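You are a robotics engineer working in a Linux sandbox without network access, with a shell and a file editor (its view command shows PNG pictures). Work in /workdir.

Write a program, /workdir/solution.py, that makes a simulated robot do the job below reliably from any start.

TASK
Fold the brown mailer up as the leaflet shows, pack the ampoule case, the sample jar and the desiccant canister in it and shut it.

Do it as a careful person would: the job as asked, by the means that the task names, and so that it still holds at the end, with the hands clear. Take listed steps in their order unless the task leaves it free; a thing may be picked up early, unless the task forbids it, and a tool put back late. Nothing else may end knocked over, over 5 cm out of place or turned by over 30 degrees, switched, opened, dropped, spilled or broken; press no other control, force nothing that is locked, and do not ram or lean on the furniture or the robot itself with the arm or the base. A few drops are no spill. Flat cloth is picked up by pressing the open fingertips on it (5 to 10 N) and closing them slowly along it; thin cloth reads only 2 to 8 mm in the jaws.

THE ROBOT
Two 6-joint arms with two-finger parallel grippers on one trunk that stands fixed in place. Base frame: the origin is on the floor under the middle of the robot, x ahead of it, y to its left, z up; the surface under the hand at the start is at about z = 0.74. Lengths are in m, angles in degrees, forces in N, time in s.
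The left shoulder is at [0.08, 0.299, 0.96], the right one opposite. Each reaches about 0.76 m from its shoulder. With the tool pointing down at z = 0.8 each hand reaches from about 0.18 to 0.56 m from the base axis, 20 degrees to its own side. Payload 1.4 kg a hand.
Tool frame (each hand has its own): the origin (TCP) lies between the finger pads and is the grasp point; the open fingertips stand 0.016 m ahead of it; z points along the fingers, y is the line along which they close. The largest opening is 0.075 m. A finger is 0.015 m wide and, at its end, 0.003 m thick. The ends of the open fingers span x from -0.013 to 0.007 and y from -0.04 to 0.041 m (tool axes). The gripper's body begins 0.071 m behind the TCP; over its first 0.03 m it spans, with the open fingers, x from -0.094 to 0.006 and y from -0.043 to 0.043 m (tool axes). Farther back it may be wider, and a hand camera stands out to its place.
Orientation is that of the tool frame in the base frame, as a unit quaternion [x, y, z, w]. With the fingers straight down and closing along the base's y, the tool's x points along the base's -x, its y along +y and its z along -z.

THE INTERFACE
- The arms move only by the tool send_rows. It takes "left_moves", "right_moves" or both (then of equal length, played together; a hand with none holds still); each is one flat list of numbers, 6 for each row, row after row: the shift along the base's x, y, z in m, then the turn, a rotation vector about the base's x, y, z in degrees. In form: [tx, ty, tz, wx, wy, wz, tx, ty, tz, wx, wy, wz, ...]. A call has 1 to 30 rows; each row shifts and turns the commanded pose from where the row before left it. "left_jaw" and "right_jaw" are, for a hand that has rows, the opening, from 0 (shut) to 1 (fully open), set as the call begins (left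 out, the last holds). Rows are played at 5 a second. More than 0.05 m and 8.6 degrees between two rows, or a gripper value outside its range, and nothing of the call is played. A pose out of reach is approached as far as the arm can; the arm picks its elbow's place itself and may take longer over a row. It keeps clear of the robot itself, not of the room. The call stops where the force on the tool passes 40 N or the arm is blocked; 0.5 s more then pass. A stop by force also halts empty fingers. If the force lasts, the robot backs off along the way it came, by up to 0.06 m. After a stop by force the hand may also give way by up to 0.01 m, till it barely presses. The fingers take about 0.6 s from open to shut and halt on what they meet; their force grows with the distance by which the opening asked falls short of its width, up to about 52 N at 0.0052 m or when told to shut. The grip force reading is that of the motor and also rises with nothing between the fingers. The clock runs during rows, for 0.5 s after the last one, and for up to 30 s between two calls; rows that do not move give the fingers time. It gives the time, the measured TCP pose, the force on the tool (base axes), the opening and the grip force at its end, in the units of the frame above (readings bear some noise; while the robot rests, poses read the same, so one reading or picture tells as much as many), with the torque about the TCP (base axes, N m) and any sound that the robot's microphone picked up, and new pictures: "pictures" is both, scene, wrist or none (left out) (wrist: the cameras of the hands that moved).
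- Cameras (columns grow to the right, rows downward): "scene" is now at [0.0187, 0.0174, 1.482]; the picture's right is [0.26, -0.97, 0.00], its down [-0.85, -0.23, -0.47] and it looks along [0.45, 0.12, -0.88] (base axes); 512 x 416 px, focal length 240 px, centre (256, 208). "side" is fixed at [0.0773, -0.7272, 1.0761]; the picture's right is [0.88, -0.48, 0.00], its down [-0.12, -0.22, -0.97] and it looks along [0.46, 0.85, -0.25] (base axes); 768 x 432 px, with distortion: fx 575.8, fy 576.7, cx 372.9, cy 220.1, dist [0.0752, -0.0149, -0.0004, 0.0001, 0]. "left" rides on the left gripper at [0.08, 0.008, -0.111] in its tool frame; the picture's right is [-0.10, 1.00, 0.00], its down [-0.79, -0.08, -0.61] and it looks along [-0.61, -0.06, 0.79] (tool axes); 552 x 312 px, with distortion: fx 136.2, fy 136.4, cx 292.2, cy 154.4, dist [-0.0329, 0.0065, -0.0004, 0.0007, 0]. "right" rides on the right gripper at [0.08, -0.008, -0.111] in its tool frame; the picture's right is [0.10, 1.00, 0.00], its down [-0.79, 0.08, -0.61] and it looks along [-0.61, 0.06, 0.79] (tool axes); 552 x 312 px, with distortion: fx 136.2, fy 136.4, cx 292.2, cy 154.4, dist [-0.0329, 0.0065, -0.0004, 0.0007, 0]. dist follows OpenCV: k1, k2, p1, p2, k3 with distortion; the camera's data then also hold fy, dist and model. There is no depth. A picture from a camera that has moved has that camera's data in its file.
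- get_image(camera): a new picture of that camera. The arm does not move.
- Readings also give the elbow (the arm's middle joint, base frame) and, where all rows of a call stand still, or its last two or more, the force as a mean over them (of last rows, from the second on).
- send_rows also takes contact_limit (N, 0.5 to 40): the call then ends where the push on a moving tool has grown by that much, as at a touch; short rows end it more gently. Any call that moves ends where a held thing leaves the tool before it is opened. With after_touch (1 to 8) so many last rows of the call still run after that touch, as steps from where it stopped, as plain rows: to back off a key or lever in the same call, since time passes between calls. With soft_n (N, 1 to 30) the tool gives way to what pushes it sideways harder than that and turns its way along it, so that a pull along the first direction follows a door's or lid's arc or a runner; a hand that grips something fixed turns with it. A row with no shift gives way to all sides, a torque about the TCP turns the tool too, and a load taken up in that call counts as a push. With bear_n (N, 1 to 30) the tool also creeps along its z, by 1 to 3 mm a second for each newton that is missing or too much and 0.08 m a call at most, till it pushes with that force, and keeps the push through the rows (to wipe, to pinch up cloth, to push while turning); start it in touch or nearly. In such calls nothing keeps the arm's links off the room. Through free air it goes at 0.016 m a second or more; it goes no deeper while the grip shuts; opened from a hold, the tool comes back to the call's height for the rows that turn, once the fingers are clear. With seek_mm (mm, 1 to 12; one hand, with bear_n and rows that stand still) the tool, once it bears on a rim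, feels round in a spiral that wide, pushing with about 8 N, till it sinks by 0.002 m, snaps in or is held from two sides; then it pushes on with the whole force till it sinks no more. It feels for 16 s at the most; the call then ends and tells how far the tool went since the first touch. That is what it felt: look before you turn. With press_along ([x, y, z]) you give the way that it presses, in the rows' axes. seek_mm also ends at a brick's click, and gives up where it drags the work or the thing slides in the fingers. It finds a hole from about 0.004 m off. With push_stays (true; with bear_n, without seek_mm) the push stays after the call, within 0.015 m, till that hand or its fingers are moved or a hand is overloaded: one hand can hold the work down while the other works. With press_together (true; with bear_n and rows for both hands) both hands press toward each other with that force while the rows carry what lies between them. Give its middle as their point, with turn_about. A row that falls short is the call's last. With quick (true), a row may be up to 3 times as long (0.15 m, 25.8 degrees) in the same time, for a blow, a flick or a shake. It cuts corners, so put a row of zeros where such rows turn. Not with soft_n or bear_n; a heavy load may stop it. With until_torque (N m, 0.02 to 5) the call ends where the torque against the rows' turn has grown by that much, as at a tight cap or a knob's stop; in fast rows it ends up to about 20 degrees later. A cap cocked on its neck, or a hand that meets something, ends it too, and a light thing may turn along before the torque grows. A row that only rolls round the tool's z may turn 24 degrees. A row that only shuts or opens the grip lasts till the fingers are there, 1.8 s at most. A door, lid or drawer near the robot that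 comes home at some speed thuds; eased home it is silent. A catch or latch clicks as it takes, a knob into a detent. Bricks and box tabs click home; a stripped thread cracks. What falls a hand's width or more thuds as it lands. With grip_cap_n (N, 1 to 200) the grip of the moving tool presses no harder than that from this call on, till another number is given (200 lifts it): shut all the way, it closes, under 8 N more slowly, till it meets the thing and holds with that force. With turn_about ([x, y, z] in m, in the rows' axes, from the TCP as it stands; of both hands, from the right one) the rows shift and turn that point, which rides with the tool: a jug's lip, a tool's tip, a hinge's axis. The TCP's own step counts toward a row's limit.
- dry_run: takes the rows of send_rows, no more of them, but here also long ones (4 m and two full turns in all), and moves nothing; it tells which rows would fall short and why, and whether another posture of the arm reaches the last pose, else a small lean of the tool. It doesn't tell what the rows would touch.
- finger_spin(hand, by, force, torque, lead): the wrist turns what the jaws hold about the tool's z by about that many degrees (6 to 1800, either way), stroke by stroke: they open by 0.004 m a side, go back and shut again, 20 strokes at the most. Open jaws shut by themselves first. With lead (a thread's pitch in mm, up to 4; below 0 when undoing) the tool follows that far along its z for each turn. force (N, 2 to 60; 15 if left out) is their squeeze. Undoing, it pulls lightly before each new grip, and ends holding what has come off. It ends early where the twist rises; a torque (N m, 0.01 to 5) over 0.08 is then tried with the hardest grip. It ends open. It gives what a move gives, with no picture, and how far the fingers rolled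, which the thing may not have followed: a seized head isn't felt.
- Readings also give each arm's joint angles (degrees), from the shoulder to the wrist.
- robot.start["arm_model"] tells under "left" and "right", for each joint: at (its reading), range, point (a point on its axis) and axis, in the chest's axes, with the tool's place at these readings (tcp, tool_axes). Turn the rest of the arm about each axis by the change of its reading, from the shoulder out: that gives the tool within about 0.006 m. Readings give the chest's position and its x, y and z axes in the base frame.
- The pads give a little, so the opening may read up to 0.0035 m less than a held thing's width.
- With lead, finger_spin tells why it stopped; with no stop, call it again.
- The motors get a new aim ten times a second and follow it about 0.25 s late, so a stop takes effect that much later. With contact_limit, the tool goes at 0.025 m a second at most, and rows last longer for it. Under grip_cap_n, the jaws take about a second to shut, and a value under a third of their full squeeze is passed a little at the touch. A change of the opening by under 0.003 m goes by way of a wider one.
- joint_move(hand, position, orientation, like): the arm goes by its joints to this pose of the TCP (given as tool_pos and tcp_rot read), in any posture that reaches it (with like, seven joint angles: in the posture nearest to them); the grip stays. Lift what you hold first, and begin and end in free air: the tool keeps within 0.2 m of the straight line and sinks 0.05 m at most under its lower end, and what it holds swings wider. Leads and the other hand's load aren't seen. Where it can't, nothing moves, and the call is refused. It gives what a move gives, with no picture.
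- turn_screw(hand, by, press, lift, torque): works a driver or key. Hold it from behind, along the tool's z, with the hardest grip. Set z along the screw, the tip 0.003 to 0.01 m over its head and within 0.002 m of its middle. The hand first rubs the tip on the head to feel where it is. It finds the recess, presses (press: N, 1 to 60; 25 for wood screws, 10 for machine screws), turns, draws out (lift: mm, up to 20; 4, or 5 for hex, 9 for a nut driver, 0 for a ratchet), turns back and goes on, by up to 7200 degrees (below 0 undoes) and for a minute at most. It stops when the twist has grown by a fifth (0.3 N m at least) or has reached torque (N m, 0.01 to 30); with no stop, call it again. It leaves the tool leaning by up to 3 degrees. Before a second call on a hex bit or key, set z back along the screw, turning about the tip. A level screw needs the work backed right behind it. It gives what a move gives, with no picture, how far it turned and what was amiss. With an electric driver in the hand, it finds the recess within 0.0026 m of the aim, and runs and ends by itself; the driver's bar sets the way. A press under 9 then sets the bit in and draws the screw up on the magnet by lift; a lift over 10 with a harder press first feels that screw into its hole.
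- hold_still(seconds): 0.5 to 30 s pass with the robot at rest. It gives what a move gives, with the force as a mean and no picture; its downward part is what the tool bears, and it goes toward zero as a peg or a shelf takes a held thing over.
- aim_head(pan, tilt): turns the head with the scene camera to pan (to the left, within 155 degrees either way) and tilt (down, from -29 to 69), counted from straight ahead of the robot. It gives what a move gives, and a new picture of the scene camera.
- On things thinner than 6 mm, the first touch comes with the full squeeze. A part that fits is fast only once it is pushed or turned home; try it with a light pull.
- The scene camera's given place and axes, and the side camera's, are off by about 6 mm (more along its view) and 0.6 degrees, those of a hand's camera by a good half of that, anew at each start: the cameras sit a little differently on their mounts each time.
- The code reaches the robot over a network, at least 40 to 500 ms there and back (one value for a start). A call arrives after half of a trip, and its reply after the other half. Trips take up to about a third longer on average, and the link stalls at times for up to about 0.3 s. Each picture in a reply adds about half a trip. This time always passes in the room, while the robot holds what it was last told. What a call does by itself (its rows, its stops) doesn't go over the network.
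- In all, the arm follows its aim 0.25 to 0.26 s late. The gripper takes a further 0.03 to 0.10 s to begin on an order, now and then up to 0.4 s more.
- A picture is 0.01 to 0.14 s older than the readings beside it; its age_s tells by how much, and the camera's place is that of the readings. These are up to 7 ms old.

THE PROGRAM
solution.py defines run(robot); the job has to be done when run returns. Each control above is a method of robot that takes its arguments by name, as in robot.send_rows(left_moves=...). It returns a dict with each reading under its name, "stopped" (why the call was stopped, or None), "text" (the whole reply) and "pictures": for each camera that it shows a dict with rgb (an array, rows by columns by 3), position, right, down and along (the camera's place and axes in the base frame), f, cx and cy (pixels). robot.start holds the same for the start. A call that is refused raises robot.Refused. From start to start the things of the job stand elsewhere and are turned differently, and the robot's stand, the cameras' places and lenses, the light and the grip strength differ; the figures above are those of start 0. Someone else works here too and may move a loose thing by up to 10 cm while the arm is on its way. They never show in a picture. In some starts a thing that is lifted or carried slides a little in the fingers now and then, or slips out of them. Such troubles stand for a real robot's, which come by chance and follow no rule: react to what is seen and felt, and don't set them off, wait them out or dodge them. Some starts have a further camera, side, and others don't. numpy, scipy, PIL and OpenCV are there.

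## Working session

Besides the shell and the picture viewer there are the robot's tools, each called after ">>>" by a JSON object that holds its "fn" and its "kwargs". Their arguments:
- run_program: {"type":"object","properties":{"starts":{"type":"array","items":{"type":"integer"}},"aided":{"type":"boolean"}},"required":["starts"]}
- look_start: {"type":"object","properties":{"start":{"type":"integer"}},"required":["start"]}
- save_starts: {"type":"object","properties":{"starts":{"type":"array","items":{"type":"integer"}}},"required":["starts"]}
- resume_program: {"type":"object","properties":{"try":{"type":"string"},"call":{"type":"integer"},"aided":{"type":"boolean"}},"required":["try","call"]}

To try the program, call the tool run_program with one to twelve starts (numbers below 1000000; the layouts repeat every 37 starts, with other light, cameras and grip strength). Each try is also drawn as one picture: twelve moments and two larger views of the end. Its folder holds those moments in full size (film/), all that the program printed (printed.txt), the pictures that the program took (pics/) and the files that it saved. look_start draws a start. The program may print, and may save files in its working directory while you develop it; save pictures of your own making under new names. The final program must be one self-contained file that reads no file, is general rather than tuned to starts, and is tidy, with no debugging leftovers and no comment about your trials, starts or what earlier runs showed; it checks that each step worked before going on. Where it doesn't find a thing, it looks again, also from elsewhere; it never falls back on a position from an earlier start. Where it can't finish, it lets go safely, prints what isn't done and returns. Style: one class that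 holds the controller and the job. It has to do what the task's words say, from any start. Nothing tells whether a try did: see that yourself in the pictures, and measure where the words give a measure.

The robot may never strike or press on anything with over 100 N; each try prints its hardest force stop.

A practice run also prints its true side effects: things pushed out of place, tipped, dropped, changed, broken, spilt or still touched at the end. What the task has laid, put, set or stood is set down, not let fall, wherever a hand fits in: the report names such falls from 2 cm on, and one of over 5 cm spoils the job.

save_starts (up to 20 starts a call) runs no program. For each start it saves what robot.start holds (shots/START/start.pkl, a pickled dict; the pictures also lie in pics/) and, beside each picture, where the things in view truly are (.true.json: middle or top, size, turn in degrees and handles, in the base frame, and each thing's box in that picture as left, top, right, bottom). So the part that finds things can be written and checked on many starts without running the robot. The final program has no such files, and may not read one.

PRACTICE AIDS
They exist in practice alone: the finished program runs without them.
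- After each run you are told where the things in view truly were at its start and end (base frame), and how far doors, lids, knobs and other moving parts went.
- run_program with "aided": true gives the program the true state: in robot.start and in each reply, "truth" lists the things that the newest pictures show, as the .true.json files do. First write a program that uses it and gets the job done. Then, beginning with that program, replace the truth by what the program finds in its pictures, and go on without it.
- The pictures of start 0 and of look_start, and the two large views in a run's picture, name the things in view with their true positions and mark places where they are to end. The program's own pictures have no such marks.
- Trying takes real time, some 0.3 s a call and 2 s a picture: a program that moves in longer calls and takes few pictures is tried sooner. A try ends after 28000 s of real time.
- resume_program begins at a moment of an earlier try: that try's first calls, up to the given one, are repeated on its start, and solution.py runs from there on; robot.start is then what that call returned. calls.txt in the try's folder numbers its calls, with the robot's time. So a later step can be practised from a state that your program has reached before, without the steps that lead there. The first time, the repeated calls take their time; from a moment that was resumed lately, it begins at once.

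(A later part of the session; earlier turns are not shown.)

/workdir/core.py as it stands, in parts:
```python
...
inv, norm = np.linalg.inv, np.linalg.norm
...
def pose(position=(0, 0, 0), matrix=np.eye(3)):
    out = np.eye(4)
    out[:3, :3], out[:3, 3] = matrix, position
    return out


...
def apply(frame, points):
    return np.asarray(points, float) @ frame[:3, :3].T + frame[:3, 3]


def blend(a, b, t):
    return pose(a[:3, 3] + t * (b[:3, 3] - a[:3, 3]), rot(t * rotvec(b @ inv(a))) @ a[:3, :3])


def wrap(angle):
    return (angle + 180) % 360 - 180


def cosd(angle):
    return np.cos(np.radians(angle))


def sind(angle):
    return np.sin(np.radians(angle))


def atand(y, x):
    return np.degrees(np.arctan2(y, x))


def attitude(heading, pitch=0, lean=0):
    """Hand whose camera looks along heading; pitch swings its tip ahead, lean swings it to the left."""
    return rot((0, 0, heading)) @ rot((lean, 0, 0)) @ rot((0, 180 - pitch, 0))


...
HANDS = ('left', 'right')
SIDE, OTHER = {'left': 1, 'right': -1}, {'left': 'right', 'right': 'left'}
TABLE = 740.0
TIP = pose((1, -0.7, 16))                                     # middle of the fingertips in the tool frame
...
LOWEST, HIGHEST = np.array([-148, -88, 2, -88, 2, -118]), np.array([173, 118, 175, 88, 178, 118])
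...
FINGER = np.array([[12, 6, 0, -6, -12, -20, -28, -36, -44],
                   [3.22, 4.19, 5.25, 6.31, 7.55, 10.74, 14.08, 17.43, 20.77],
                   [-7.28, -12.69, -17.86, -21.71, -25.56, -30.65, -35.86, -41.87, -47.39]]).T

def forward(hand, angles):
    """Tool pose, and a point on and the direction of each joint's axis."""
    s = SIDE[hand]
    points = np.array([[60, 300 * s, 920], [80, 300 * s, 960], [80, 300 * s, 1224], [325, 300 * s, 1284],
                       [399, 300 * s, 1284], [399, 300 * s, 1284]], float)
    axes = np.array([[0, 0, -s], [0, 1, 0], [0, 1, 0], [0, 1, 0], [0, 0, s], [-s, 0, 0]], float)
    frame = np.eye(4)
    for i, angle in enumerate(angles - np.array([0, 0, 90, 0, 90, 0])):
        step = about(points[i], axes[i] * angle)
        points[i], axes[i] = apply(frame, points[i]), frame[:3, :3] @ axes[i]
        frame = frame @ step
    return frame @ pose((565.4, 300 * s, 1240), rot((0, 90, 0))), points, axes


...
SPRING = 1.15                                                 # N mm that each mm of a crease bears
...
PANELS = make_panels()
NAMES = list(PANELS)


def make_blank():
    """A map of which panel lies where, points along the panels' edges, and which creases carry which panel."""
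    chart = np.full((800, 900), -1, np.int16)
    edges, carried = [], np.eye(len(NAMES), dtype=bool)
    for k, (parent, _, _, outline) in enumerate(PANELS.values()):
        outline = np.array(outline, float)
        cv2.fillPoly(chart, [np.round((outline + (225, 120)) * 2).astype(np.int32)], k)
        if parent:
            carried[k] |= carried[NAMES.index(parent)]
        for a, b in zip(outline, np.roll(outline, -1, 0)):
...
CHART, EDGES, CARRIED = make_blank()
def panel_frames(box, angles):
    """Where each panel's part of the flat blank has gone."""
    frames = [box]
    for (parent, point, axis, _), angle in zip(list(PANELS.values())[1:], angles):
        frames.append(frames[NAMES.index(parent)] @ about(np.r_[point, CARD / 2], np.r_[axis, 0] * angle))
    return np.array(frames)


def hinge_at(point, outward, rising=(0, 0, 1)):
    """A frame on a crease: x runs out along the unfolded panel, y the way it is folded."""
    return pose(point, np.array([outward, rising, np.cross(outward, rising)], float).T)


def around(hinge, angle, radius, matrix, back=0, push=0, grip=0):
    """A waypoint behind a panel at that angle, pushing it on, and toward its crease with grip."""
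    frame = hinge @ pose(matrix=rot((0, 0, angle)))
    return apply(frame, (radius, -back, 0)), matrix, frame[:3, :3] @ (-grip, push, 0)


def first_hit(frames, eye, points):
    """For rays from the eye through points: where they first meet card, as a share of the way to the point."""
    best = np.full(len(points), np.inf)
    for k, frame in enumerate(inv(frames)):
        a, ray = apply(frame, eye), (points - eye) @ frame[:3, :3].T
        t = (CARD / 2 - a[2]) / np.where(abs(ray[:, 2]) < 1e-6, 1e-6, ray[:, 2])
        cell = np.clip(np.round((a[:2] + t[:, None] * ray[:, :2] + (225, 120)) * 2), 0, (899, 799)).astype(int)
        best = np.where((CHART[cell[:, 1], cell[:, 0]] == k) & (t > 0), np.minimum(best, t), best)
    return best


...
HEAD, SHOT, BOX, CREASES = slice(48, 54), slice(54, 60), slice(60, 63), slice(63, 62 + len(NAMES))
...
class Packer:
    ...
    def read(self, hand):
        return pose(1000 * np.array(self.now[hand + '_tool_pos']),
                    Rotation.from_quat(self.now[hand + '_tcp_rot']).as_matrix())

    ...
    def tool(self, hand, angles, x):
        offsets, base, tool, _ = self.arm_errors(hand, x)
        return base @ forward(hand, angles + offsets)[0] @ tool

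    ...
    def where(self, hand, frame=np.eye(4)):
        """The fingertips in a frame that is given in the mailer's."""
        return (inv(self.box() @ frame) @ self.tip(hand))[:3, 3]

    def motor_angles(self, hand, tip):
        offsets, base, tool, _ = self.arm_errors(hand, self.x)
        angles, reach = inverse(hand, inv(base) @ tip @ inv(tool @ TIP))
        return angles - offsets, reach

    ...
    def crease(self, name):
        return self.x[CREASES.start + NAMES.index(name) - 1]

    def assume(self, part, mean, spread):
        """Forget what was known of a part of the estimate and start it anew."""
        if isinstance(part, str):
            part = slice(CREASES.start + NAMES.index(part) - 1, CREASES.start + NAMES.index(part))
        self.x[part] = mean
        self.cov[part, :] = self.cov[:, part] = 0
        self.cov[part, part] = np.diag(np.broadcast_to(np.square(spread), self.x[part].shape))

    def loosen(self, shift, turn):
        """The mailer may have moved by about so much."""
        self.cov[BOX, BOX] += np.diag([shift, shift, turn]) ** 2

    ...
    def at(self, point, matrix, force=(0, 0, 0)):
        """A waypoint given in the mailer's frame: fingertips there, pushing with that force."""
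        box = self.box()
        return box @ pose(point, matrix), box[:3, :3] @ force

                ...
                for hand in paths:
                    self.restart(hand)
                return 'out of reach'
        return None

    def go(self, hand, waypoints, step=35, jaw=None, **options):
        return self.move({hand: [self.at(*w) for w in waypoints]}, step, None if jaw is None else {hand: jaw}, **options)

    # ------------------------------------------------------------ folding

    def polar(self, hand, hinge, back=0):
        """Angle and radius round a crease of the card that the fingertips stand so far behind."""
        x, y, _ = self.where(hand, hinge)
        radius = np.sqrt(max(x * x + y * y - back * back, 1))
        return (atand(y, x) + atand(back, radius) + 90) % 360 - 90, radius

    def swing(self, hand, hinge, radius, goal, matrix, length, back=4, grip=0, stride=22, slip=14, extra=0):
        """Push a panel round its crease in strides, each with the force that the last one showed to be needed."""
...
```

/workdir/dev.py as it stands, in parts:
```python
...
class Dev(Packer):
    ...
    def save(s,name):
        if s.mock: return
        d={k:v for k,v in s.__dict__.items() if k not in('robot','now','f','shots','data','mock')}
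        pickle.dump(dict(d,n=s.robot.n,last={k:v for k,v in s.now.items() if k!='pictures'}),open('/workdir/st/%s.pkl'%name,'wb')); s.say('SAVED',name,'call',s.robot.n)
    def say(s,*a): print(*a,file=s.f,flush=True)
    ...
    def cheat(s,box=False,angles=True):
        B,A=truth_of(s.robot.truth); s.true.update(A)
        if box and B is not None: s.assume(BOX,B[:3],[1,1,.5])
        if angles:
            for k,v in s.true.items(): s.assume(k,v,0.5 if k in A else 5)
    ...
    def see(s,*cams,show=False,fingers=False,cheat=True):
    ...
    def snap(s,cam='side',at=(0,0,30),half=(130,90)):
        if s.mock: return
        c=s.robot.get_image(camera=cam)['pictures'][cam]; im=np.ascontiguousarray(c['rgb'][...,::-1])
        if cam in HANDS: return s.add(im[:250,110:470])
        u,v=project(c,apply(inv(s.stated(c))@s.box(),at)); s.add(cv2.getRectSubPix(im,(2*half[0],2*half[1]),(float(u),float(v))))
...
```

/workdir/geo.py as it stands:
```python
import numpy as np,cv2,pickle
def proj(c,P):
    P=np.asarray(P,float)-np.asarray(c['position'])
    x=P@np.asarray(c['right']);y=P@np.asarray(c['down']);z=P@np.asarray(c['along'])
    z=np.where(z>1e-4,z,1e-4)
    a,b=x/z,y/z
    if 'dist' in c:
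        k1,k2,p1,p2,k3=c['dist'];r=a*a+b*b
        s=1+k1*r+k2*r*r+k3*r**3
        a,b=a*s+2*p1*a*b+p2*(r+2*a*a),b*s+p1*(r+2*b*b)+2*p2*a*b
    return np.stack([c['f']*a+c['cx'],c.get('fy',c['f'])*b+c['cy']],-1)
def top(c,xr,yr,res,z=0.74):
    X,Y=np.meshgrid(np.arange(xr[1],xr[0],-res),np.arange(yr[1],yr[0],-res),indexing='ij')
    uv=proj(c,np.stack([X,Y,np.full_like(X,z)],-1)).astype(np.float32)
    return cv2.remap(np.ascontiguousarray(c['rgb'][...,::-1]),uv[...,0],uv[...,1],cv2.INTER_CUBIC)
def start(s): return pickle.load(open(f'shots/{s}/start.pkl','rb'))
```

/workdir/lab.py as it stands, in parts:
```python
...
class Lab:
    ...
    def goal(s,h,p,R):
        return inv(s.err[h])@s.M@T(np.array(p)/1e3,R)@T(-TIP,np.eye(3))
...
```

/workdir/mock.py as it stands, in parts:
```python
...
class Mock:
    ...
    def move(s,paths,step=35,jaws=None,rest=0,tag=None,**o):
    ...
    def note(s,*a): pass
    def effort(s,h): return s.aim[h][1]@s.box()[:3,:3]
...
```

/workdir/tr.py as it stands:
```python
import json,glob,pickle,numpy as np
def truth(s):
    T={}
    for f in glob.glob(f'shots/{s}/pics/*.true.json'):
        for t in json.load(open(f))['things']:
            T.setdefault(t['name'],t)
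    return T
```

```bash
cd /workdir; python - <<'E'
s=open('core.py').read()
s=s.replace('''

def forward(hand''','''# Points on the outline of the shut fingers, from their tips.
SHUT = np.array([(x, s * np.interp(-z, -FINGER[:, 0], FINGER[:, 1]), z - 16) for z in range(16, -45, -2) for s in (1, -1)
                 for x in (5, np.interp(-z, -FINGER[:, 0], FINGER[:, 2]) - 1)])


def forward(hand''',1)
s=s.replace('''def hinge_at(''','''def panel_at(points):
    """The number of the panel at each of these points of the flat blank, or -1."""
    cell = np.clip(np.round((points[..., :2] + (225, 120)) * 2), 0, (899, 799)).astype(int)
    return CHART[cell[..., 1], cell[..., 0]]


def hinge_at(''',1)
s=s.replace('''        cell = np.clip(np.round((a[:2] + t[:, None] * ray[:, :2] + (225, 120)) * 2), 0, (899, 799)).astype(int)
        best = np.where((CHART[cell[:, 1], cell[:, 0]] == k) & (t > 0), np.minimum(best, t), best)''','''        best = np.where((panel_at(a + t[:, None] * ray) == k) & (t > 0), np.minimum(best, t), best)''')
s=s.replace('''    # ------------------------------------------------------------ folding
''','''    def reaches(self, hand, tip, spare=12):
        angles, reach = self.motor_angles(hand, tip)
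        ends = apply(tip, [(0, 0, 0), (88, 0, -137), (-95, 0, -100), (-45, 0, -200)])
        return (reach > spare and (angles > LOWEST + 4).all() and (angles < HIGHEST - 4).all()
                and ((ends[:, 0] > 215) | (ends[:, 2] > 875)).all())

    def travel(self, hand, tip, jaw=None, **options):
        """Go there by the joints, so that the wrist turns the way that it can."""
        a, b = self.motor_angles(hand, self.aim[hand][0])[0], self.motor_angles(hand, tip)[0]
        shares = np.linspace(0, 1, int(abs(b - a).max() / 25) + 2)[1:]
        path = [self.tool(hand, a + t * (b - a), self.x) @ TIP for t in shares]
        for t, way in zip(shares, path):
            way[:3, 3] = blend(self.aim[hand][0], tip, t)[:3, 3]
        return self.move({hand: [(way, np.zeros(3)) for way in path]}, 45, None if jaw is None else {hand: jaw}, **options)

    # ------------------------------------------------------------ folding

    def frame(self, name, **changes):
        """A panel's frame in the mailer's, with some creases at other angles than now."""
        return panel_frames(np.eye(4), [changes.get(n, self.crease(n)) for n in NAMES[1:]])[NAMES.index(name)]

    @staticmethod
    def standoff(name, spot, matrix):
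        """How far behind a spot of a panel the tips of shut fingers are when the fingers touch it."""
        outline = SHUT @ matrix.T
        over = panel_at(outline + (*spot[:2], 0)) == NAMES.index(name)
        over[:4] = True
        return outline[over, 2].max()

    def behind(self, name, angle, spot, matrix, push=0):
        """A waypoint with the shut fingers at that spot of a panel's outside, when it is folded by that angle."""
        frame = self.frame(name, **{name: angle})
        return apply(frame, (*spot, -self.standoff(name, spot, frame[:3, :3].T @ matrix))), matrix, push * frame[:3, 2]

    def felt(self, hand, name, angle):
        """The angle, near the given one, at which a panel lies against the fingers, and the spot that they touch."""
        for _ in range(4):
            tip = inv(self.box() @ self.frame(name, **{name: angle})) @ self.tip(hand)
            angle += atand(tip[2, 3] + self.standoff(name, tip[:2, 3], tip[:3, :3]), radius_of(name, tip[:2, 3]))
        return angle, tip[:2, 3]

    def bend(self, hand, name, angle, goal, spot, matrix, stride=25, extra=0):
        """Push a panel round its crease in strides, each with the force that the last one showed to be needed."""
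        needed = SPRING * LENGTH[name] / radius_of(name, spot)
        for _ in range(int((goal - angle) / stride) + 5):
            aim = min(angle + stride, goal + 2)
            self.go(hand, [self.behind(name, a, spot, matrix, needed + extra) for a in np.linspace(angle, aim, 4)[1:]],
                    step=15, braced=OTHER[hand])
            angle, reached = self.felt(hand, name, aim)
            push = self.effort(hand) @ self.frame(name, **{name: angle})[:3, 2]
            extra = np.clip(push - needed, -1.5, 12)
            self.note('bend', hand, name, aim, angle, reached, push, needed)
            if angle > goal - 3:
                break
        return angle
''',1)
s=s.replace('''NAMES = list(PANELS)
''','''NAMES = list(PANELS)


def radius_of(name, points):
    """How far points of the flat blank lie from a panel's crease."""
    _, point, (a, b), _ = PANELS[name]
    return (np.asarray(points) - point) @ (-b, a)


LENGTH = {name: np.ptp(np.array(outline)[abs(radius_of(name, outline)) < 0.1] @ axis)
          for name, (parent, _, axis, outline) in PANELS.items() if parent}
''',1)
open('core.py','w').write(s)
E
python -c "
import core;print(core.LENGTH)"
cat > steps.py <<'E'
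from dev import *
def lift(P,h,hinge,r,R,top,push,grip):
    hinge=hinge@pose((3,-1.5,0)); out=lambda d,z,f=0,dn=0:(apply(hinge,(r+d,z,0)),R,hinge[:3,:3]@(-f,-dn,0))
    for k in range(4):
        P.go(h,[out(7,14),out(6,4),out(6,0,0,1.5),out(2,0,0,1.5),out(-1,0,2,2),out(-1,0,grip,2)],jaw=0,step=10,tag='push',braced=OTHER[h])
        P.go(h,[out(-1,1,grip,0)]+[around(hinge,a*top,r-1,R,0,push*min(1,a*3),grip) for a in (.12,.3,.55,.8,1)],braced=OTHER[h],tag='lift')
        a,rr=P.polar(h,hinge); P.say('   ',a,rr-r); ok=abs(rr-r)<12
        P.go(h,[around(hinge,a,rr,R,0,0,grip/2),around(hinge,a*.7,r-1,R,0,0,grip/2),around(hinge,a*.4,r-1,R,0,0,3),around(hinge,a*.3,r+2,R),out(12,25)] if ok else [around(hinge,a,r+13,R),out(12,30)],tag='off',braced=OTHER[h])
        if ok or P.mock: return
def press(P,h,p,R,f=18,z=3):
    z+=3*abs(R[2,1])+7*abs(R[2,0]); P.go(h,[((*p,40),R),((*p,12),R),((*p,z),R),((*p,z),R,(0,0,-f))],step=25,jaw=0,tag='press')
def release(P,h,to=[],d=30):
    t=inv(P.box())@P.aim[h][0]; P.go(h,[(t[:3,3],t[:3,:3]),(t[:3,3]-d*t[:3,2],t[:3,:3])]+to,tag='free')
def hop(P,h,p,R,z=None,jaw=None,**o):
    """up to z, over by the joints, down"""
    t=P.aim[h][0]; g=P.at(p,R)[0]
    if z is None: return P.travel(h,g,jaw,**o)
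    up=lambda m:pose((m[0,3],m[1,3],max(m[2,3],TABLE+z)),m[:3,:3])
    if t[2,3]<TABLE+z-1: P.move({h:[(up(t),np.zeros(3))]},45)
    P.travel(h,up(g),jaw,**(o if p[2]>=z else {}))
    if p[2]<z: P.go(h,[(p,R)],45,**o)
def park(P,h,z=170,**o):
    g=inv(P.box())@pose((290,SIDE[h]*310,TABLE+z),attitude(-SIDE[h]*50)); hop(P,h,g[:3,3],g[:3,:3],z,**o)
def carry(P,goal):
    end=P.box(np.r_[np.zeros(60),goal])
    for _ in range(4):
        box=P.box(); 
        if norm((end-box)[:3,3])<12 and abs(wrap(goal[2]-P.x[62]))<4: return
        best=[]; th=P.crease('front')
        for h in HANDS:
            for u in (-35,35,-70,70):
                for hd in (0,180):
                    for pitch in (0,25):
                        g=pose(apply(P.frame('front'),(u,-90,1.5)),attitude(hd,pitch,(90-th)*cosd(hd)))
                        ok=[P.reaches(h,blend(box,end,t)@g) and P.reaches(h,blend(box,end,t)@g@pose((0,0,-45))) for t in np.linspace(0,1,11)]+[False]
                        best.append((ok.index(False)-1,-len(best),h,g))
        n,_,h,g=max(best); P.say('carry',n,h,g[:3,3])
        park(P,OTHER[h],200)
        above=g@pose((0,0,-45)); hop(P,h,above[:3,3],above[:3,:3],120,jaw=30)
        P.go(h,[(g[:3,3],g[:3,:3])],15,tag='down'); P.go(h,[(g[:3,3],g[:3,:3])],jaw=0,rest=2,tag='grip')
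        rel=inv(P.tip(h))@box
        P.move({h:[(blend(box,end,t/10)@g,np.zeros(3)) for t in range(1,n+1)]},20,tag='carry')
        b=P.tip(h)@rel; P.x[BOX]=b[0,3],b[1,3],atand(b[1,0],b[0,0]); P.loosen(3,2); P.say('  box',P.x[BOX])
        P.move({h:[P.aim[h]]},jaws={h:30},rest=2); release(P,h,d=45)
def ear(P,h,which,goal=155):
    s=-SIDE[h]; name=h+' '+which+' ear'; spot=(120*s,89*(1 if which=='back' else -1)); R=attitude(90,19,s*25)
    a=P.crease(name); p=P.behind(name,a-22,spot,R)[0]
    hop(P,h,p+(18*s,0,40),R,95,jaw=0); P.go(h,[(p,R)],20,tag='beside')
    a=P.bend(h,name,a-10,goal,spot,R,stride=35)
    P.now=P.robot.hold_still(seconds=6)
    P.go(h,[P.behind(name,b,spot,R,max(0,(b-90)/35)) for b in(130,105,80,65)],15,tag='back'); p=P.behind(name,65,spot,R)[0]
    P.go(h,[(p+(18*s,0,45),R)],25,tag='up')
    P.assume(name,0.58*a,6)
def ears(P,h):
    s=-SIDE[h]; o=OTHER[h]; R=attitude(90,22,-s*25)
    hop(P,h,(190*s,-70,110),attitude(90,19,s*25),110,jaw=0)
    hop(P,o,(-50*s,0,70),R,110,jaw=0); press(P,o,(-50*s,0),R,12)
    ear(P,h,'front'); ear(P,h,'back')
E
cat > exp.py <<'E'
from steps import *
STATE='/workdir/st/a2.pkl'
def main(P):
    P.cheat(); P.card=True
    for k,v in dict(front=78,back=76,lid=-28).items(): P.assume(k,v,3)
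    P.go('right',[((30,300,80),attitude(180,0,30))])
    carry(P,(400,10,-90))
    hop(P,'right',(200,-90,110),attitude(120,10,0),110); hop(P,'left',(-200,-90,110),attitude(60,10,0),110,pictures='both')
    P.see('right','left','scene',show=True); P.save('b0')
    ears(P,'right'); P.snap(half=(130,90))
    release(P,'left',d=70)
    ears(P,'left'); P.snap(half=(130,90))
    release(P,'right',d=70)
    hop(P,'right',(200,-90,110),attitude(120,10,0),110); hop(P,'left',(-200,-90,110),attitude(60,10,0),110,pictures='both')
    P.see('right','left','scene',show=True); P.save('b1')
E
python mock.py 36
```

```text
{'front': np.float64(180.0), 'back': np.float64(180.0), 'lid': np.float64(164.0), 'tuck': np.float64(154.0), 'left front ear': np.float64(53.0), 'left back ear': np.float64(53.0), 'left wing': np.int64(96), 'left outer': np.float64(112.0), 'left rim': np.float64(103.0), 'left inner': np.float64(102.0), 'right front ear': np.float64(53.0), 'right back ear': np.float64(53.0), 'right wing': np.int64(96), 'right outer': np.float64(112.0), 'right rim': np.float64(103.0), 'right inner': np.float64(102.0)}
grip l:front=-2 l:Lfe=-2
carry l:front=-4 l:Lfe=3
free llim=20
[('l', array([-70., -71., 120.]))] llim=20
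grip l:front=-2
carry l:front=-4
press l:floor=2
beside rplate=2
[('r', array([122., -59.,  36.]))] rplate=9 r:Rfe=-2
[('r', array([111., -39.,  40.]))] r:Rfe=2
[('r', array([127.,  94.,  95.]))] r:Rwin=1
[('r', array([127.,  94.,  68.]))] r:Rwin=2
beside r:Rwin=-11
[('r', array([123.,  62.,  36.]))] r:Rwin=-7 r:Rbe=-3
[('r', array([112.,  41.,  41.]))] r:Rbe=1
free l:floor=2
press r:Rfe=-5 r:floor=2 r:Rbe=3
beside lplate=1
[('l', array([-122.,  -59.,   36.]))] lplate=8 l:Lfe=-2
[('l', array([-111.,  -39.,   40.]))] l:Lfe=2
[('l', array([-125.,   95.,   95.]))] l:Lwin=-0
[('l', array([-125.,   95.,   67.]))] l:Lwin=1
beside l:Lwin=-10
[('l', array([-123.,   65.,   35.]))] l:Lwin=-7 l:Lbe=-3
[('l', array([-114.,   43.,   40.]))] l:Lbe=1
free r:floor=2 r:Rfe=-5 r:Rbe=3
time 126
```

```bash
cd /workdir; python - <<'E'
s=open('steps.py').read()
i=s.index('def ear(')
s=s[:i]+'''def ear(P,h,which,goal=155):
    s=-SIDE[h]; name=h+' '+which+' ear'; spot=(122*s,87*(1 if which=='back' else -1)); R=attitude(90+90*s,28,0)
    a=P.crease(name); p=P.behind(name,a-16,spot,R)[0]
    hop(P,h,p+(45*s,0,10),R,75,jaw=0); P.go(h,[(p,R)],20,tag='beside')
    a=P.bend(h,name,a-10,goal,spot,R,stride=35)
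    P.now=P.robot.hold_still(seconds=6)
    P.go(h,[P.behind(name,b,spot,R,max(0,(b-90)/35)) for b in(130,105,80,65)],15,tag='back'); p=P.behind(name,65,spot,R)[0]
    P.go(h,[(p+(25*s,0,40),R)],25,tag='up')
    P.assume(name,0.58*a,6)
def ears(P,h):
    s=-SIDE[h]; o=OTHER[h]; R=attitude(90,22,-s*15)
    hop(P,h,(175*s,-70,90),attitude(90+90*s,28,0),90,jaw=0)
    hop(P,o,(-42*s,0,70),R,100,jaw=0); press(P,o,(-42*s,0),R,12)
    ear(P,h,'front'); ear(P,h,'back')
'''
open('steps.py','w').write(s)
E
python mock.py 36
```

```text
grip l:front=-2 l:Lfe=-2
carry l:front=-4 l:Lfe=3
free llim=20
[('l', array([-70., -71., 120.]))] llim=20
grip l:front=-2
carry l:front=-4
press l:floor=2
[('r', array([125., -60.,  34.]))] r:Rfe=-3
[('r', array([117., -40.,  38.]))] r:Rfe=3
beside r:Rwin=-8
[('r', array([125.,  63.,  33.]))] r:Rbe=-3 r:Rwin=-1
[('r', array([117.,  42.,  39.]))] r:Rbe=4
free l:floor=2
press r:floor=2
[('l', array([-125.,  -60.,   34.]))] l:Lfe=-3
beside l:Lwin=-10
[('l', array([-125.,   65.,   33.]))] l:Lbe=-3 l:Lwin=-3
[('l', array([-119.,   44.,   38.]))] l:Lbe=3
free r:floor=2
time 131
```

```bash
cd /workdir; sed -i "s/R=attitude(90+90\*s,28,0)\$/R=attitude(90+35*s,25,30*s)/; s/(175\*s,-70,90),attitude(90+90\*s,28,0)/(175*s,-70,90),attitude(90+35*s,25,30*s)/" steps.py; grep -n "35\*s" steps.py | cut -c1-60; python mock.py 36 | tail -n +7
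```

```text
46:    s=-SIDE[h]; name=h+' '+which+' ear'; spot=(122*s,87*(
56:    hop(P,h,(175*s,-70,90),attitude(90+35*s,25,30*s),90,j
press l:floor=2
[('r', array([125., -61.,  34.]))] r:Rfe=-3
[('r', array([114., -38.,  39.]))] r:Rfe=3
beside r:Rwin=-5
[('r', array([123.,  57.,  35.]))] r:Rbe=-3 r:Rwin=-3
[('r', array([111.,  38.,  40.]))] r:Rbe=4
[('r', array([65., 40., 39.]))] r:Rwin=-2
free l:floor=2
press r:floor=2
[('l', array([-125.,  -61.,   34.]))] l:Lfe=-3
[('l', array([-114.,  -38.,   39.]))] l:Lfe=3
beside l:Lwin=-4
[('l', array([-123.,   59.,   34.]))] l:Lbe=-3 l:Lwin=-3
[('l', array([-113.,   39.,   39.]))] l:Lbe=3
[('l', array([-65.,  40.,  39.]))] l:Lwin=-3
back l:Lwin=4
free r:floor=2
time 124
```

```bash
cd /workdir; cat >> steps.py <<'E'
def roll_pose(P,h,phi,rho=38,v=0,pitch=12,outer=90,slack=0):
    s=-SIDE[h]; ch={h+' outer':outer,h+' rim':phi/2,h+' inner':phi/2}
    Fi,Fo=P.frame(h+' inner',**ch),P.frame(h+' outer',**ch)
    pi,po=apply(Fi,(s*(158+rho),v,0)),apply(Fo,(s*(151.3-rho),v,0))
    lean=min(atand(pi[2]-po[2],s*(po[0]-pi[0])),55); R=attitude(90,pitch,s*lean); y=np.array([-s*cosd(lean),0,sind(lean)])
    gap=min(norm(pi-po)+slack,75)
    return (pi-y*gap/2,R,3.2*(Fi[:3,2]+(Fo[:3,2] if gap<75 else 0))),gap
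def side(P,h):
    s=-SIDE[h]; o=OTHER[h]; R=attitude(90,22,-s*15); V=attitude(90); L=attitude(90,0,55*s)
    hop(P,h,(225*s,0,60),V,90,jaw=0)
    hop(P,o,(-35*s,0,70),R,100,jaw=0); press(P,o,(-35*s,0),R,20)
    H=hinge_at((93.3*s,0,1.5),(s,0,0))
    lift(P,h,H,120.2,V,50,1.2,8); P.snap(o)
    P.go(h,[((232*s,0,14),L),((218*s,0,5),L),((200*s,0,6),L)],step=15,tag='under')
    P.go(h,[around(H,a,r,L,4,1.2) for a,r in((10,102),(25,98),(45,96),(65,96),(80,97),(92,98))],step=25,tag='up',braced=o); P.snap(o)
    w,g=roll_pose(P,h,0,outer=45)
    P.go(h,[around(H,70,98,L,4,.5),w[:2]],jaw=75,rest=2,tag='open')
    P.go(h,[roll_pose(P,h,0,outer=a)[0] for a in(60,75,90)]+[roll_pose(P,h,a)[0] for a in(20,40,60)],step=15,tag='roll60',braced=o); P.snap(o)
    for phi in(80,100,120,135,150,165,180):
        w,g=roll_pose(P,h,phi); P.go(h,[w],jaw=g,step=10,tag='roll%d'%phi,braced=o)
        if phi in(100,150): P.snap(o)
    P.go(h,[w],jaw=0,rest=3,tag='squeeze'); P.snap(o)
    P.go(h,[w],jaw=25,rest=3,tag='let'); release(P,h,d=60); P.snap(o); release(P,o,d=70)
E
cat >> exp.py <<'E'
    for h in HANDS:
        for w in('front','back'): P.assume(h+' '+w+' ear',90,5)
    side(P,'right'); P.snap('scene',half=(80,55)); P.save('b2')
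E
python mock.py 36 | tail -n +26
```

```text
lift r:Rinn=-2
under r:Rinn=1
roll150 r:Rfe=4 r:Rbe=4
roll165 r:Rfe=4 r:Rbe=4
roll180 r:Rfe=3 r:Rbe=2
squeeze r:Rfe=3 r:Rbe=-2
free l:floor=2
time 165
```

>>> {"fn": "resume_program", "kwargs": {"try": "028_start36", "call": 49, "aided": true}}

```text
start 36: the program ran to its end; ended at 314 s after 128 calls; force stops 0; side effects: none; picture: runs/029_start36/film.png
truly, at the start (base frame, m): brown mailer middle [0.416, 0.098, 0.741], turned -179.0 degrees; ampoule case middle [0.468, -0.249, 0.749], turned -117.0 degrees; brown mailer inside top [0.416, 0.094, 0.743], turned -179.0 degrees; sample jar middle [0.409, 0.336, 0.752], turned 157.0 degrees; desiccant canister middle [0.53, 0.244, 0.748], turned 15.0 degrees; brown mailer right lid wing middle [0.314, -0.068, 0.741], turned to 0.0 degrees (shut 90.0, open 0.0); brown mailer lid middle [0.417, -0.067, 0.741], turned to -0.0 degrees (shut 90.0, open 0.0); brown mailer tuck flap middle [0.418, -0.144, 0.741], turned to -0.0 degrees (shut 90.0, open 0.0); brown mailer right back ear middle [0.303, 0.015, 0.741], turned to 0.0 degrees (shut 90.0, open 0.0); brown mailer back wall middle [0.416, 0.015, 0.741], turned to -0.0 degrees (shut 90.0, open 0.0); brown mailer right front ear middle [0.301, 0.178, 0.741], turned to -0.0 degrees (shut 90.0, open 0.0); brown mailer right outer wall middle [0.293, 0.097, 0.741], turned to -0.0 degrees (shut 90.0, open 0.0); brown mailer right wall top middle [0.261, 0.096, 0.741], turned to -0.0 degrees (shut 90.0, open 0.0); brown mailer right inner wall middle [0.229, 0.096, 0.741], turned to -0.0 degrees (shut 90.0, open 0.0); brown mailer left lid wing middle [0.52, -0.066, 0.741], turned to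 0.0 degrees (shut 90.0, open 0.0); brown mailer front wall middle [0.415, 0.18, 0.741], turned to 0.0 degrees (shut 90.0, open 0.0)
truly, at the end (base frame, m): brown mailer middle [0.418, 0.007, 0.741], turned -101.0 degrees; ampoule case middle [0.468, -0.244, 0.749], turned -116.0 degrees; brown mailer inside top [0.422, 0.006, 0.743], turned -101.0 degrees; sample jar middle [0.409, 0.336, 0.752], turned 157.0 degrees; desiccant canister middle [0.508, 0.263, 0.748], turned -24.0 degrees; brown mailer left front ear middle [0.39, 0.105, 0.777], turned to 86.3 degrees (shut 90.0, open 0.0); brown mailer right front ear middle [0.356, -0.077, 0.777], turned to 79.5 degrees (shut 90.0, open 0.0); brown mailer front wall middle [0.352, 0.02, 0.767], turned to 63.4 degrees (shut 90.0, open 0.0); brown mailer right back ear middle [0.438, -0.092, 0.774], turned to 82.1 degrees (shut 90.0, open 0.0); brown mailer right outer wall middle [0.395, -0.113, 0.742], turned to 0.0 degrees (shut 90.0, open 0.0); brown mailer right wall top middle [0.389, -0.145, 0.742], turned to -0.1 degrees (shut 90.0, open 0.0); brown mailer left outer wall middle [0.441, 0.127, 0.742], turned to 0.0 degrees (shut 90.0, open 0.0); brown mailer right lid wing middle [0.5, -0.114, 0.838], turned to 0.6 degrees (shut 90.0, open 0.0); brown mailer right inner wall middle [0.383, -0.176, 0.742], turned to 0.1 degrees (shut 90.0, open 0.0); brown mailer back wall middle [0.478, -0.004, 0.77], turned to 75.0 degrees (shut 90.0, open 0.0); brown mailer left back ear middle [0.487, 0.106, 0.771], turned to 31.6 degrees (shut 90.0, open 0.0)
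truly, parts that move: brown mailer right lid wing turns from 90 (shut) to 0 (open) degrees: 0 at the start, -1.5 to 0.7 on the way, 0.6 at the end; brown mailer lid turns from 90 (shut) to 0 (open) degrees: -0 at the start, -53.2 to 33 on the way, -24.4 at the end; brown mailer tuck flap turns from 90 (shut) to 0 (open) degrees: -0 at the start, -3 to 6.6 on the way, -1.4 at the end; brown mailer right back ear turns from 90 (shut) to 0 (open) degrees: 0 at the start, -5.3 to 140.5 on the way, 82.1 at the end; brown mailer back wall turns from 90 (shut) to 0 (open) degrees: -0 at the start, -0.6 to 137.3 on the way, 75 at the end; brown mailer right front ear turns from 90 (shut) to 0 (open) degrees: -0 at the start, -0 to 136.2 on the way, 79.5 at the end; brown mailer right outer wall turns from 90 (shut) to 0 (open) degrees: -0 at the start, -0 to 4 on the way, 0 at the end; brown mailer right wall top turns from 90 (shut) to 0 (open) degrees: -0 at the start, -0.1 to -0 on the way, -0.1 at the end
```

```bash
cd /workdir; cat v/last.txt
```

```text
carry 9 left [-70.  -61.5  36.7]
56 down L [-68.2 -62.   34.6] e [ 1.8 -0.5 -2.1] F [-0. -0.  1.] g30.1 M415,99,-179/0 back=76 front=78 lid=-29 
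57 grip L [-68.2 -60.6  34.9] e [ 1.8  0.9 -1.8] F [ 0.1 -0.5  1. ] g2.7 M415,100,-179/0 back=76 front=78 lid=-29 
58 carry L [64.1 -1.8 35.2] e [ 0.9 -1.5 -1.5] F [ 0.2 -0.3  0.8] g2.7 M399,26,-99/1 back=71 front=78 lid=-29 
  box [399.   21.9 -99.6]
60 free L [-65.9 -69.6  81.1] e [ 0.7 -1.   0.4] F [ 0.   0.3 -0.4] g30.6 M399,26,-99/0 back=71 front=78 lid=-29 
carry 10 left [-35.  -61.5  36.7]
65 down L [-36.3 -61.7  38. ] e [-1.3 -0.2  1.3] F [ 0.4  0.7 -1.6] g30.6 M399,26,-99/0 back=71 front=78 lid=-29 
66 grip L [-36.3 -60.3  37. ] e [-1.3  1.2  0.3] F [ 0.5  0.1 -1.2] g2.7 M397,25,-100/0 back=71 front=77 lid=-28 
67 carry L [-14.3 -63.3  37.5] e [-1.5  0.2  0.8] F [ 0.3 -0.  -1.1] g2.7 M398,15,-90/0 back=70 front=77 lid=-28 
  box [399.6  10.2 -89.9]
69 free L [-38.9 -67.3  80.1] e [-4.   3.1 -0.6] F [ 0.5 -1.8  1.8] g30.4 M398,15,-90/0 back=70 front=77 lid=-28 
  see right 342 213 [397.5  15.3 -89.8]
  see left 340 192 [399.2  15.2 -90. ]
  see scene 332 248 [399.3  15.2 -90. ]
SAVED b0 call 73
77 press L [-42.5  -2.5   7.2] e [-0.5 -2.5  0.9] F [  0.4   0.5 -13. ] g0.0 M398,15,-90/0 back=70 front=77 
80 beside R [116.4 -96.   24.5] e [ 3.  -1.  -1.6] F [-1.3 -0.3 -1. ] g0.0 M398,15,-90/0 back=70 front=77 
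81 bend right right front ear 25.0 25.0 [122.4 -89.1] 2.5 1.9 F [-2.2  2.2 -1.8] o [-41.5  -2.7   7.4] M398,15,-90/0 back=70 front=91 Rfe=14
82 bend right right front ear 60.0 59.1 [121.9 -89.9] 4.4 1.9 F [-4.2  2.2 -2.7] o [-41.4  -2.7   7.4] M398,15,-90/0 back=70 front=92 Rfe=48
83 bend right right front ear 94.1 105.8 [119.5 -92.3] 2.5 1.9 F [-2.8  0.7 -0.9] o [-42.1  -2.6   7.4] M398,15,-90/0 back=70 front=75 Rfe=102
84 bend right right front ear 140.8 152.0 [114.  -84.6] 2.0 1.9 F [-2.1 -1.1 -0.3] o [-43.6  -1.5   7.3] M398,15,-90/0 back=70 front=65 Rfe=135
86 back R [113.3 -37.8  37.5] e [ 1.8 -1.1 -1.8] F [-0.4 -0.1  0.1] g0.0 M399,15,-90/0 back=70 front=65 Rfe=80 
87 up R [135.9 -36.3  77.5] e [-0.7  0.3 -1.7] F [ 0.5 -0.1  0.4] g0.0 M399,15,-90/0 back=70 front=65 Rfe=80 
90 beside R [126.7  95.6  27.4] e [11.2  6.8  2.5] F [-3.9  0.6 -3.4] g0.0 M401,16,-89/0 back=70 front=65 Rwin=-1 
91 bend right right back ear 24.1 29.4 [124.6  82.1] 1.2 1.9 F [-1.2 -0.6  0.6] o [-42.8  -1.3   7.5] M401,16,-89/0 back=77 front=65 Rbe=28 Rfe=80 Rwin=-2
92 bend right right back ear 64.4 59.1 [124.   82.5] 1.8 1.9 F [-1.3 -1.   1.3] o [-42.2  -2.    7.2] M401,16,-89/0 back=77 front=65 Rbe=56 Rfe=80 Rwin=-2
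93 bend right right back ear 94.1 88.5 [123.7  83. ] 2.3 1.9 F [-2.3  0.3  0.9] o [-42.1  -2.1   7.4] M401,16,-89/0 back=76 front=65 Rbe=82 Rfe=80 Rwin=-2
94 bend right right back ear 123.5 127.3 [118.8  90.6] 1.6 1.9 F [-1.7  0.5  0.1] o [-42.   -2.1   7.5] M401,16,-89/0 back=67 front=65 Rbe=115 Rfe=80 Rwin=-2
95 bend right right back ear 157 163.7 [116.3  91.1] 2.2 1.9 F [-2.2  1.2 -1.4] o [-42.9  -1.5   7.6] M401,16,-89/0 back=61 front=65 Rbe=140 Rfe=80 Rwin=-2
97 back R [109.   36.9  40.9] e [ 1.4 -1.4 -0.3] F [-0.3  0.1 -0.3] g0.0 M401,16,-89/0 back=62 front=65 Rbe=82 Rfe=80 Rwin=-1 
98 up R [134.8  36.7  81.1] e [ 2.1 -1.6 -0.1] F [-0.7  0.3 -0.5] g0.0 M401,16,-89/0 back=62 front=65 Rbe=82 Rfe=80 Rwin=-1 
100 free L [-59.5 -23.7  70.6] e [-0.7  2.5  1.6] F [ 0.3  0.  -1.3] g0.0 M401,16,-89/0 front=65 Rbe=82 Rfe=80 Rwin=-1 
106 press R [42.8 -2.8  5.5] e [ 0.8 -2.8 -0.9] F [  0.9  -0.8 -10.7] g0.0 M401,16,-89/0 back=62 front=65 Rbe=82 Rfe=80 
109 beside L [-115.2  -95.9   28.1] e [-1.9 -0.8  2.1] F [ 1.6  0.2 -2. ] g0.0 M401,16,-89/0 back=62 front=65 Rbe=82 Rfe=80 
110 bend left left front ear 25.0 27.8 [-121.4  -90.3] 1.5 1.9 F [ 0.9  1.5 -1. ] o [42.  -2.7  5.8] M401,16,-89/0 back=62 front=90 Lfe=12 Rbe=82 Rfe=80
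111 bend left left front ear 62.8 56.2 [-120.3  -88.9] 2.5 1.9 F [ 2.2  1.4 -0.5] o [42.1 -2.6  6.1] M401,16,-89/0 back=62 front=90 Lfe=41 Rbe=82 Rfe=79
112 bend left left front ear 91.2 87.6 [-112.6  -87.8] 3.4 1.9 F [ 3.4  1.5 -0.3] o [42.4 -2.3  6.3] M401,16,-89/0 back=62 front=88 Lfe=79 Rbe=82 Rfe=79
113 bend left left front ear 122.6 136.9 [-115.5  -86.1] 1.7 1.9 F [ 1.5 -1.2  1.1] o [43.7 -1.7  6.4] M401,16,-89/0 back=62 front=66 Lfe=122 Rbe=82 Rfe=79
114 bend left left front ear 157 163.8 [-117.5  -86. ] 1.4 1.9 F [ 1.2 -1.1 -0.2] o [44.7 -1.1  6. ] M401,16,-89/0 back=62 front=62 Lfe=147 Rbe=82 Rfe=79
116 back L [-112.7  -38.2   37.1] e [-1.1 -1.6 -2.1] F [-0.2 -0.1  0.8] g0.0 M401,16,-89/0 back=62 front=63 Lfe=86 Rbe=82 Rfe=79 
117 up L [-137.8  -36.    78.7] e [-1.2  0.7 -0.6] F [ 0.4 -0.1  0.4] g0.0 M401,16,-89/0 back=62 front=63 Lfe=86 Rbe=82 Rfe=79 
120 beside L [-120.4   88.4   22.3] e [-4.9 -0.4 -2.6] F [ 1.4  0.5 -0.7] g0.0 M401,16,-89/0 back=60 front=63 Lwin=-2 Rbe=82 Rfe=79 
121 bend left left back ear 24.1 30.5 [-120.7   82.8] 1.5 1.9 F [-0.4 -1.5  1.6] o [42.4 -2.5  6.1] M401,16,-89/0 back=77 front=63 Lbe=27 Lfe=86 Lwin=-2 Rbe=82 Rfe=79
122 bend left left back ear 65.5 46.4 [-124.3   83.9] 3.5 1.9 F [ 3.6 -1.3 -0.1] o [42.2 -2.6  6.2] M401,16,-89/0 back=81 front=63 Lbe=40 Lfe=86 Rbe=82 Rfe=79
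123 bend left left back ear 81.4 61.9 [-117.9   89.4] 4.8 1.9 F [ 4.5 -1.9 -0.1] o [43.8 -0.9  6.4] M406,13,-93/0 back=86 front=63 Lbe=57 Lfe=86 Lwin=4 Rbe=82 Rfe=79
124 bend left left back ear 96.9 78.3 [-111.4   92.2] 6.2 1.9 F [ 6.2 -1.2 -1.5] o [45.1  0.6  6.3] M410,11,-95/0 back=88 front=63 Lbe=65 Lfe=86 Lwin=6 Rbe=82 Rfe=79
125 bend left left back ear 113.3 128.4 [-104.7   98.5] 4.8 1.9 F [ 5.8 -0.3 -1.8] o [46.9  3.1  6.7] M416,7,-101/0 back=92 front=63 Lbe=32 Lfe=86 Lwin=8 Rbe=82 Rfe=79
126 bend left left back ear 157 247.2 [-99.   99.1] -3.8 1.9 F [ 4.2 -0.3 -1.6] o [49.5  4.8  5.5] M420,4,-104/0 back=90 front=63 Lbe=32 Lfe=86 Lwin=5 Rbe=82 Rfe=79
128 back L [-111.5   37.3   41.6] e [-3.9 -1.   0.4] F [ 0.9 -0.2 -0.1] g0.0 M420,3,-104/0 back=77 front=63 Lbe=32 Lfe=86 Rbe=82 Rfe=79 
129 up L [-135.6   38.    79. ] e [-2.9 -0.4 -2.2] F [ 0.5 -0.3  0.1] g0.0 M420,3,-104/0 back=77 front=63 Lbe=32 Lfe=86 Rbe=82 Rfe=79 
131 free R [ 57.8 -25.3  68.5] e [-1.   0.9 -0.5] F [ 0.1 -0.1  0.3] g0.0 M420,5,-104/0 back=77 front=63 Lbe=32 Lfe=86 Rbe=82 Rfe=79 
  see right 355 33 [399.6  14.9 -90. ]
  see left 294 27 [398.9  14.5 -90.1]
  see scene 338 32 [399.   14.5 -90.2]
SAVED b1 call 136
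141 press L [-37.4  -3.3   4.4] e [-2.4 -3.3 -1.9] F [  0.   -0.2 -19.9] g0.0 M420,5,-104/0 back=77 front=63 Lbe=32 Lfe=86 Rbe=82 Rwin=-1 
142 push R [190.8   1.2   4.5] e [-24.7   1.2   4.5] F [-2.   0.4 -2.3] g0.0 M422,5,-103/0 back=78 front=63 Lbe=32 Lfe=86 Rbe=82 Rfe=79 
143 lift R [152.1  -3.7  78.5] e [-20.8  -3.7 -12.8] F [-0.1 -0.2  1.7] g0.0 M423,5,-102/0 back=77 front=63 Lbe=32 Lfe=86 Rbe=82 Rfe=79 
    54.615315534283496 -23.878296479577727
144 off R [231.3  -3.2  27. ] e [ 2.8 -3.2 -3. ] F [-0.2 -0.4  2.7] g0.0 M423,5,-102/0 back=77 front=63 Lbe=32 Lfe=86 Rbe=82 Rfe=79 
145 push R [180.8   3.    4.6] e [-34.7   3.    4.6] F [-0.1  0.4 -1.5] g0.0 M424,5,-102/0 back=76 front=63 Lbe=32 Lfe=86 Rbe=82 Rfe=79 
146 lift R [149.7  -3.   82.2] e [-23.2  -3.   -9.1] F [-0.1  0.2  0.2] g0.0 M424,5,-102/0 back=76 front=63 Lbe=32 Lfe=86 Rbe=82 Rfe=79 
    57.004036564078916 -22.13616663132892
147 off R [230.1  -4.7  28.5] e [ 1.6 -4.7 -1.5] F [-0.1 -0.1  2.3] g0.0 M424,5,-102/0 back=76 front=63 Lbe=32 Lfe=86 Rbe=82 Rfe=79 
148 push R [183.    1.4   3.7] e [-32.5   1.4   3.7] F [-0.4  0.4 -1.2] g0.0 M424,5,-102/0 back=76 front=63 Lbe=32 Lfe=86 Rbe=82 Rfe=79 
149 lift R [149.7  -5.7  78.5] e [-23.2  -5.7 -12.9] F [0.4 0.3 2.1] g0.0 M424,5,-102/0 back=76 front=63 Lbe=32 Lfe=86 Rbe=82 Rfe=79 
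    55.742240242280445 -25.27867051801441
150 off R [227.8  -1.9  28.6] e [-0.7 -1.9 -1.4] F [0.3 0.1 0.9] g0.0 M424,5,-102/0 back=76 front=63 Lbe=32 Lfe=86 Rbe=82 Rfe=79 
151 push R [182.3   8.2   7.1] e [-33.2   8.2   7.1] F [-0.8 -0.  -3.2] g0.0 M424,5,-102/0 back=76 front=63 Lbe=32 Lfe=86 Rbe=82 Rfe=79 
152 lift R [151.8  -2.9  79.9] e [-21.1  -2.9 -11.4] F [-0.4  0.2  0.2] g0.0 M424,5,-102/0 back=76 front=63 Lbe=32 Lfe=86 Rbe=82 Rfe=79 
    55.20163914969214 -22.9151720180233
153 off R [229.5   2.2  29.7] e [ 1.   2.2 -0.3] F [-0.5  0.2 -1.3] g0.0 M424,5,-102/0 back=76 front=63 Lbe=32 Lfe=86 Rbe=82 Rfe=79 
156 under R [221.5   2.8  23.2] e [21.5  2.8 17.2] F [ 0.1 -0.   0.1] g0.0 M425,3,-102/0 back=76 front=63 Lbe=32 Lfe=86 Rbe=82 Rfe=79 stopped in row 10 (right hand): the arm was blocked; the commanded pose is now the measured one
157 up R [94.2 -2.5 97.8] e [ 0.3 -2.5 -1.8] F [-1.2  0.3  0. ] g0.0 M425,3,-102/0 back=76 front=63 Lbe=32 Lfe=86 Rbe=82 Rfe=79 
159 open R [190.3  -0.6  41.9] e [ 1.8 -0.6 -0.5] F [-1.5  1.1 -0.2] g75.2 M425,3,-102/0 back=76 front=63 Lbe=32 Lfe=86 Rbe=82 Rfe=79 
160 roll60 R [ 77.8 -12.8  47.5] e [ -1.3 -12.8  -7.8] F [-2.8  0.7 -0.7] g75.2 M425,3,-102/0 back=76 front=63 Lbe=32 Lfe=86 Rbe=82 Rfe=80 
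162 roll80 R [ 72.6 -10.7  38.7] e [ -0.7 -10.7  -8.4] F [-1.5  0.2 -0.8] g67.2 M425,3,-102/0 back=76 front=63 Lbe=32 Lfe=86 Rbe=82 Rfe=80 
163 roll100 R [ 73.9 -10.5  31. ] e [  1.2 -10.5  -9.1] F [-0.6  0.2  0.2] g57.6 M425,3,-102/0 back=76 front=63 Lbe=32 Lfe=86 Rbe=82 Rfe=80 
165 roll120 R [78.1 -8.9 26. ] e [ 3.8 -8.9 -7.3] F [-1.1  0.2 -1.4] g47.3 M425,3,-102/0 back=76 front=62 Lbe=32 Lfe=86 Rbe=82 Rfe=81 
166 roll135 R [81.7 -7.4 23.2] e [ 4.8 -7.4 -5.7] F [-0.8  0.1 -0.6] g37.9 M425,3,-102/0 back=76 front=63 Lbe=32 Lfe=86 Rbe=82 Rfe=84 
167 roll150 R [86.8 -5.6 21.4] e [ 6.1 -5.6 -3.9] F [-0.8  0.1 -1. ] g29.0 M425,3,-102/0 back=76 front=63 Lbe=32 Lfe=86 Rbe=82 Rfe=84 
169 roll165 R [89.5 -3.8 20.5] e [ 4.4 -3.8 -2.2] F [-0.2 -0.2  0.5] g20.1 M425,3,-102/0 back=76 front=63 Lbe=32 Lfe=86 Rbe=82 Rfe=88 
170 roll180 R [93.9 -1.5 21.5] e [ 3.9 -1.5 -0. ] F [-0.3 -0.4  0.7] g10.3 M425,3,-102/0 back=76 front=64 Lbe=32 Lfe=86 Rbe=82 Rfe=90 
171 squeeze R [94.2 -1.3 21.1] e [ 4.2 -1.3 -0.4] F [-0.4 -0.1  0.4] g2.0 M425,3,-102/0 back=76 front=64 Lbe=32 Lfe=86 Rbe=82 Rfe=94 
173 let R [94.3 -1.3 21.2] e [ 4.4 -1.3 -0.3] F [-0.5 -0.   0.2] g25.2 M425,2,-102/0 back=76 front=64 Lbe=32 Lfe=86 Rbe=82 Rfe=81 
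174 free R [ 92.  -12.8  79.1] e [ 2.  -0.3 -1.1] F [ 0.1 -0.7  1.5] g25.2 M425,2,-102/0 back=76 front=64 Lbe=32 Lfe=86 Rbe=82 Rfe=80 
176 free L [-61.4 -38.3  60.9] e [ -9.6 -12.   -8.1] F [-0.1 -0.1  2.6] g0.0 M418,7,-101/0 back=75 front=63 Lbe=32 Lfe=86 Rbe=82 Rfe=80 
SAVED b2 call 177
```

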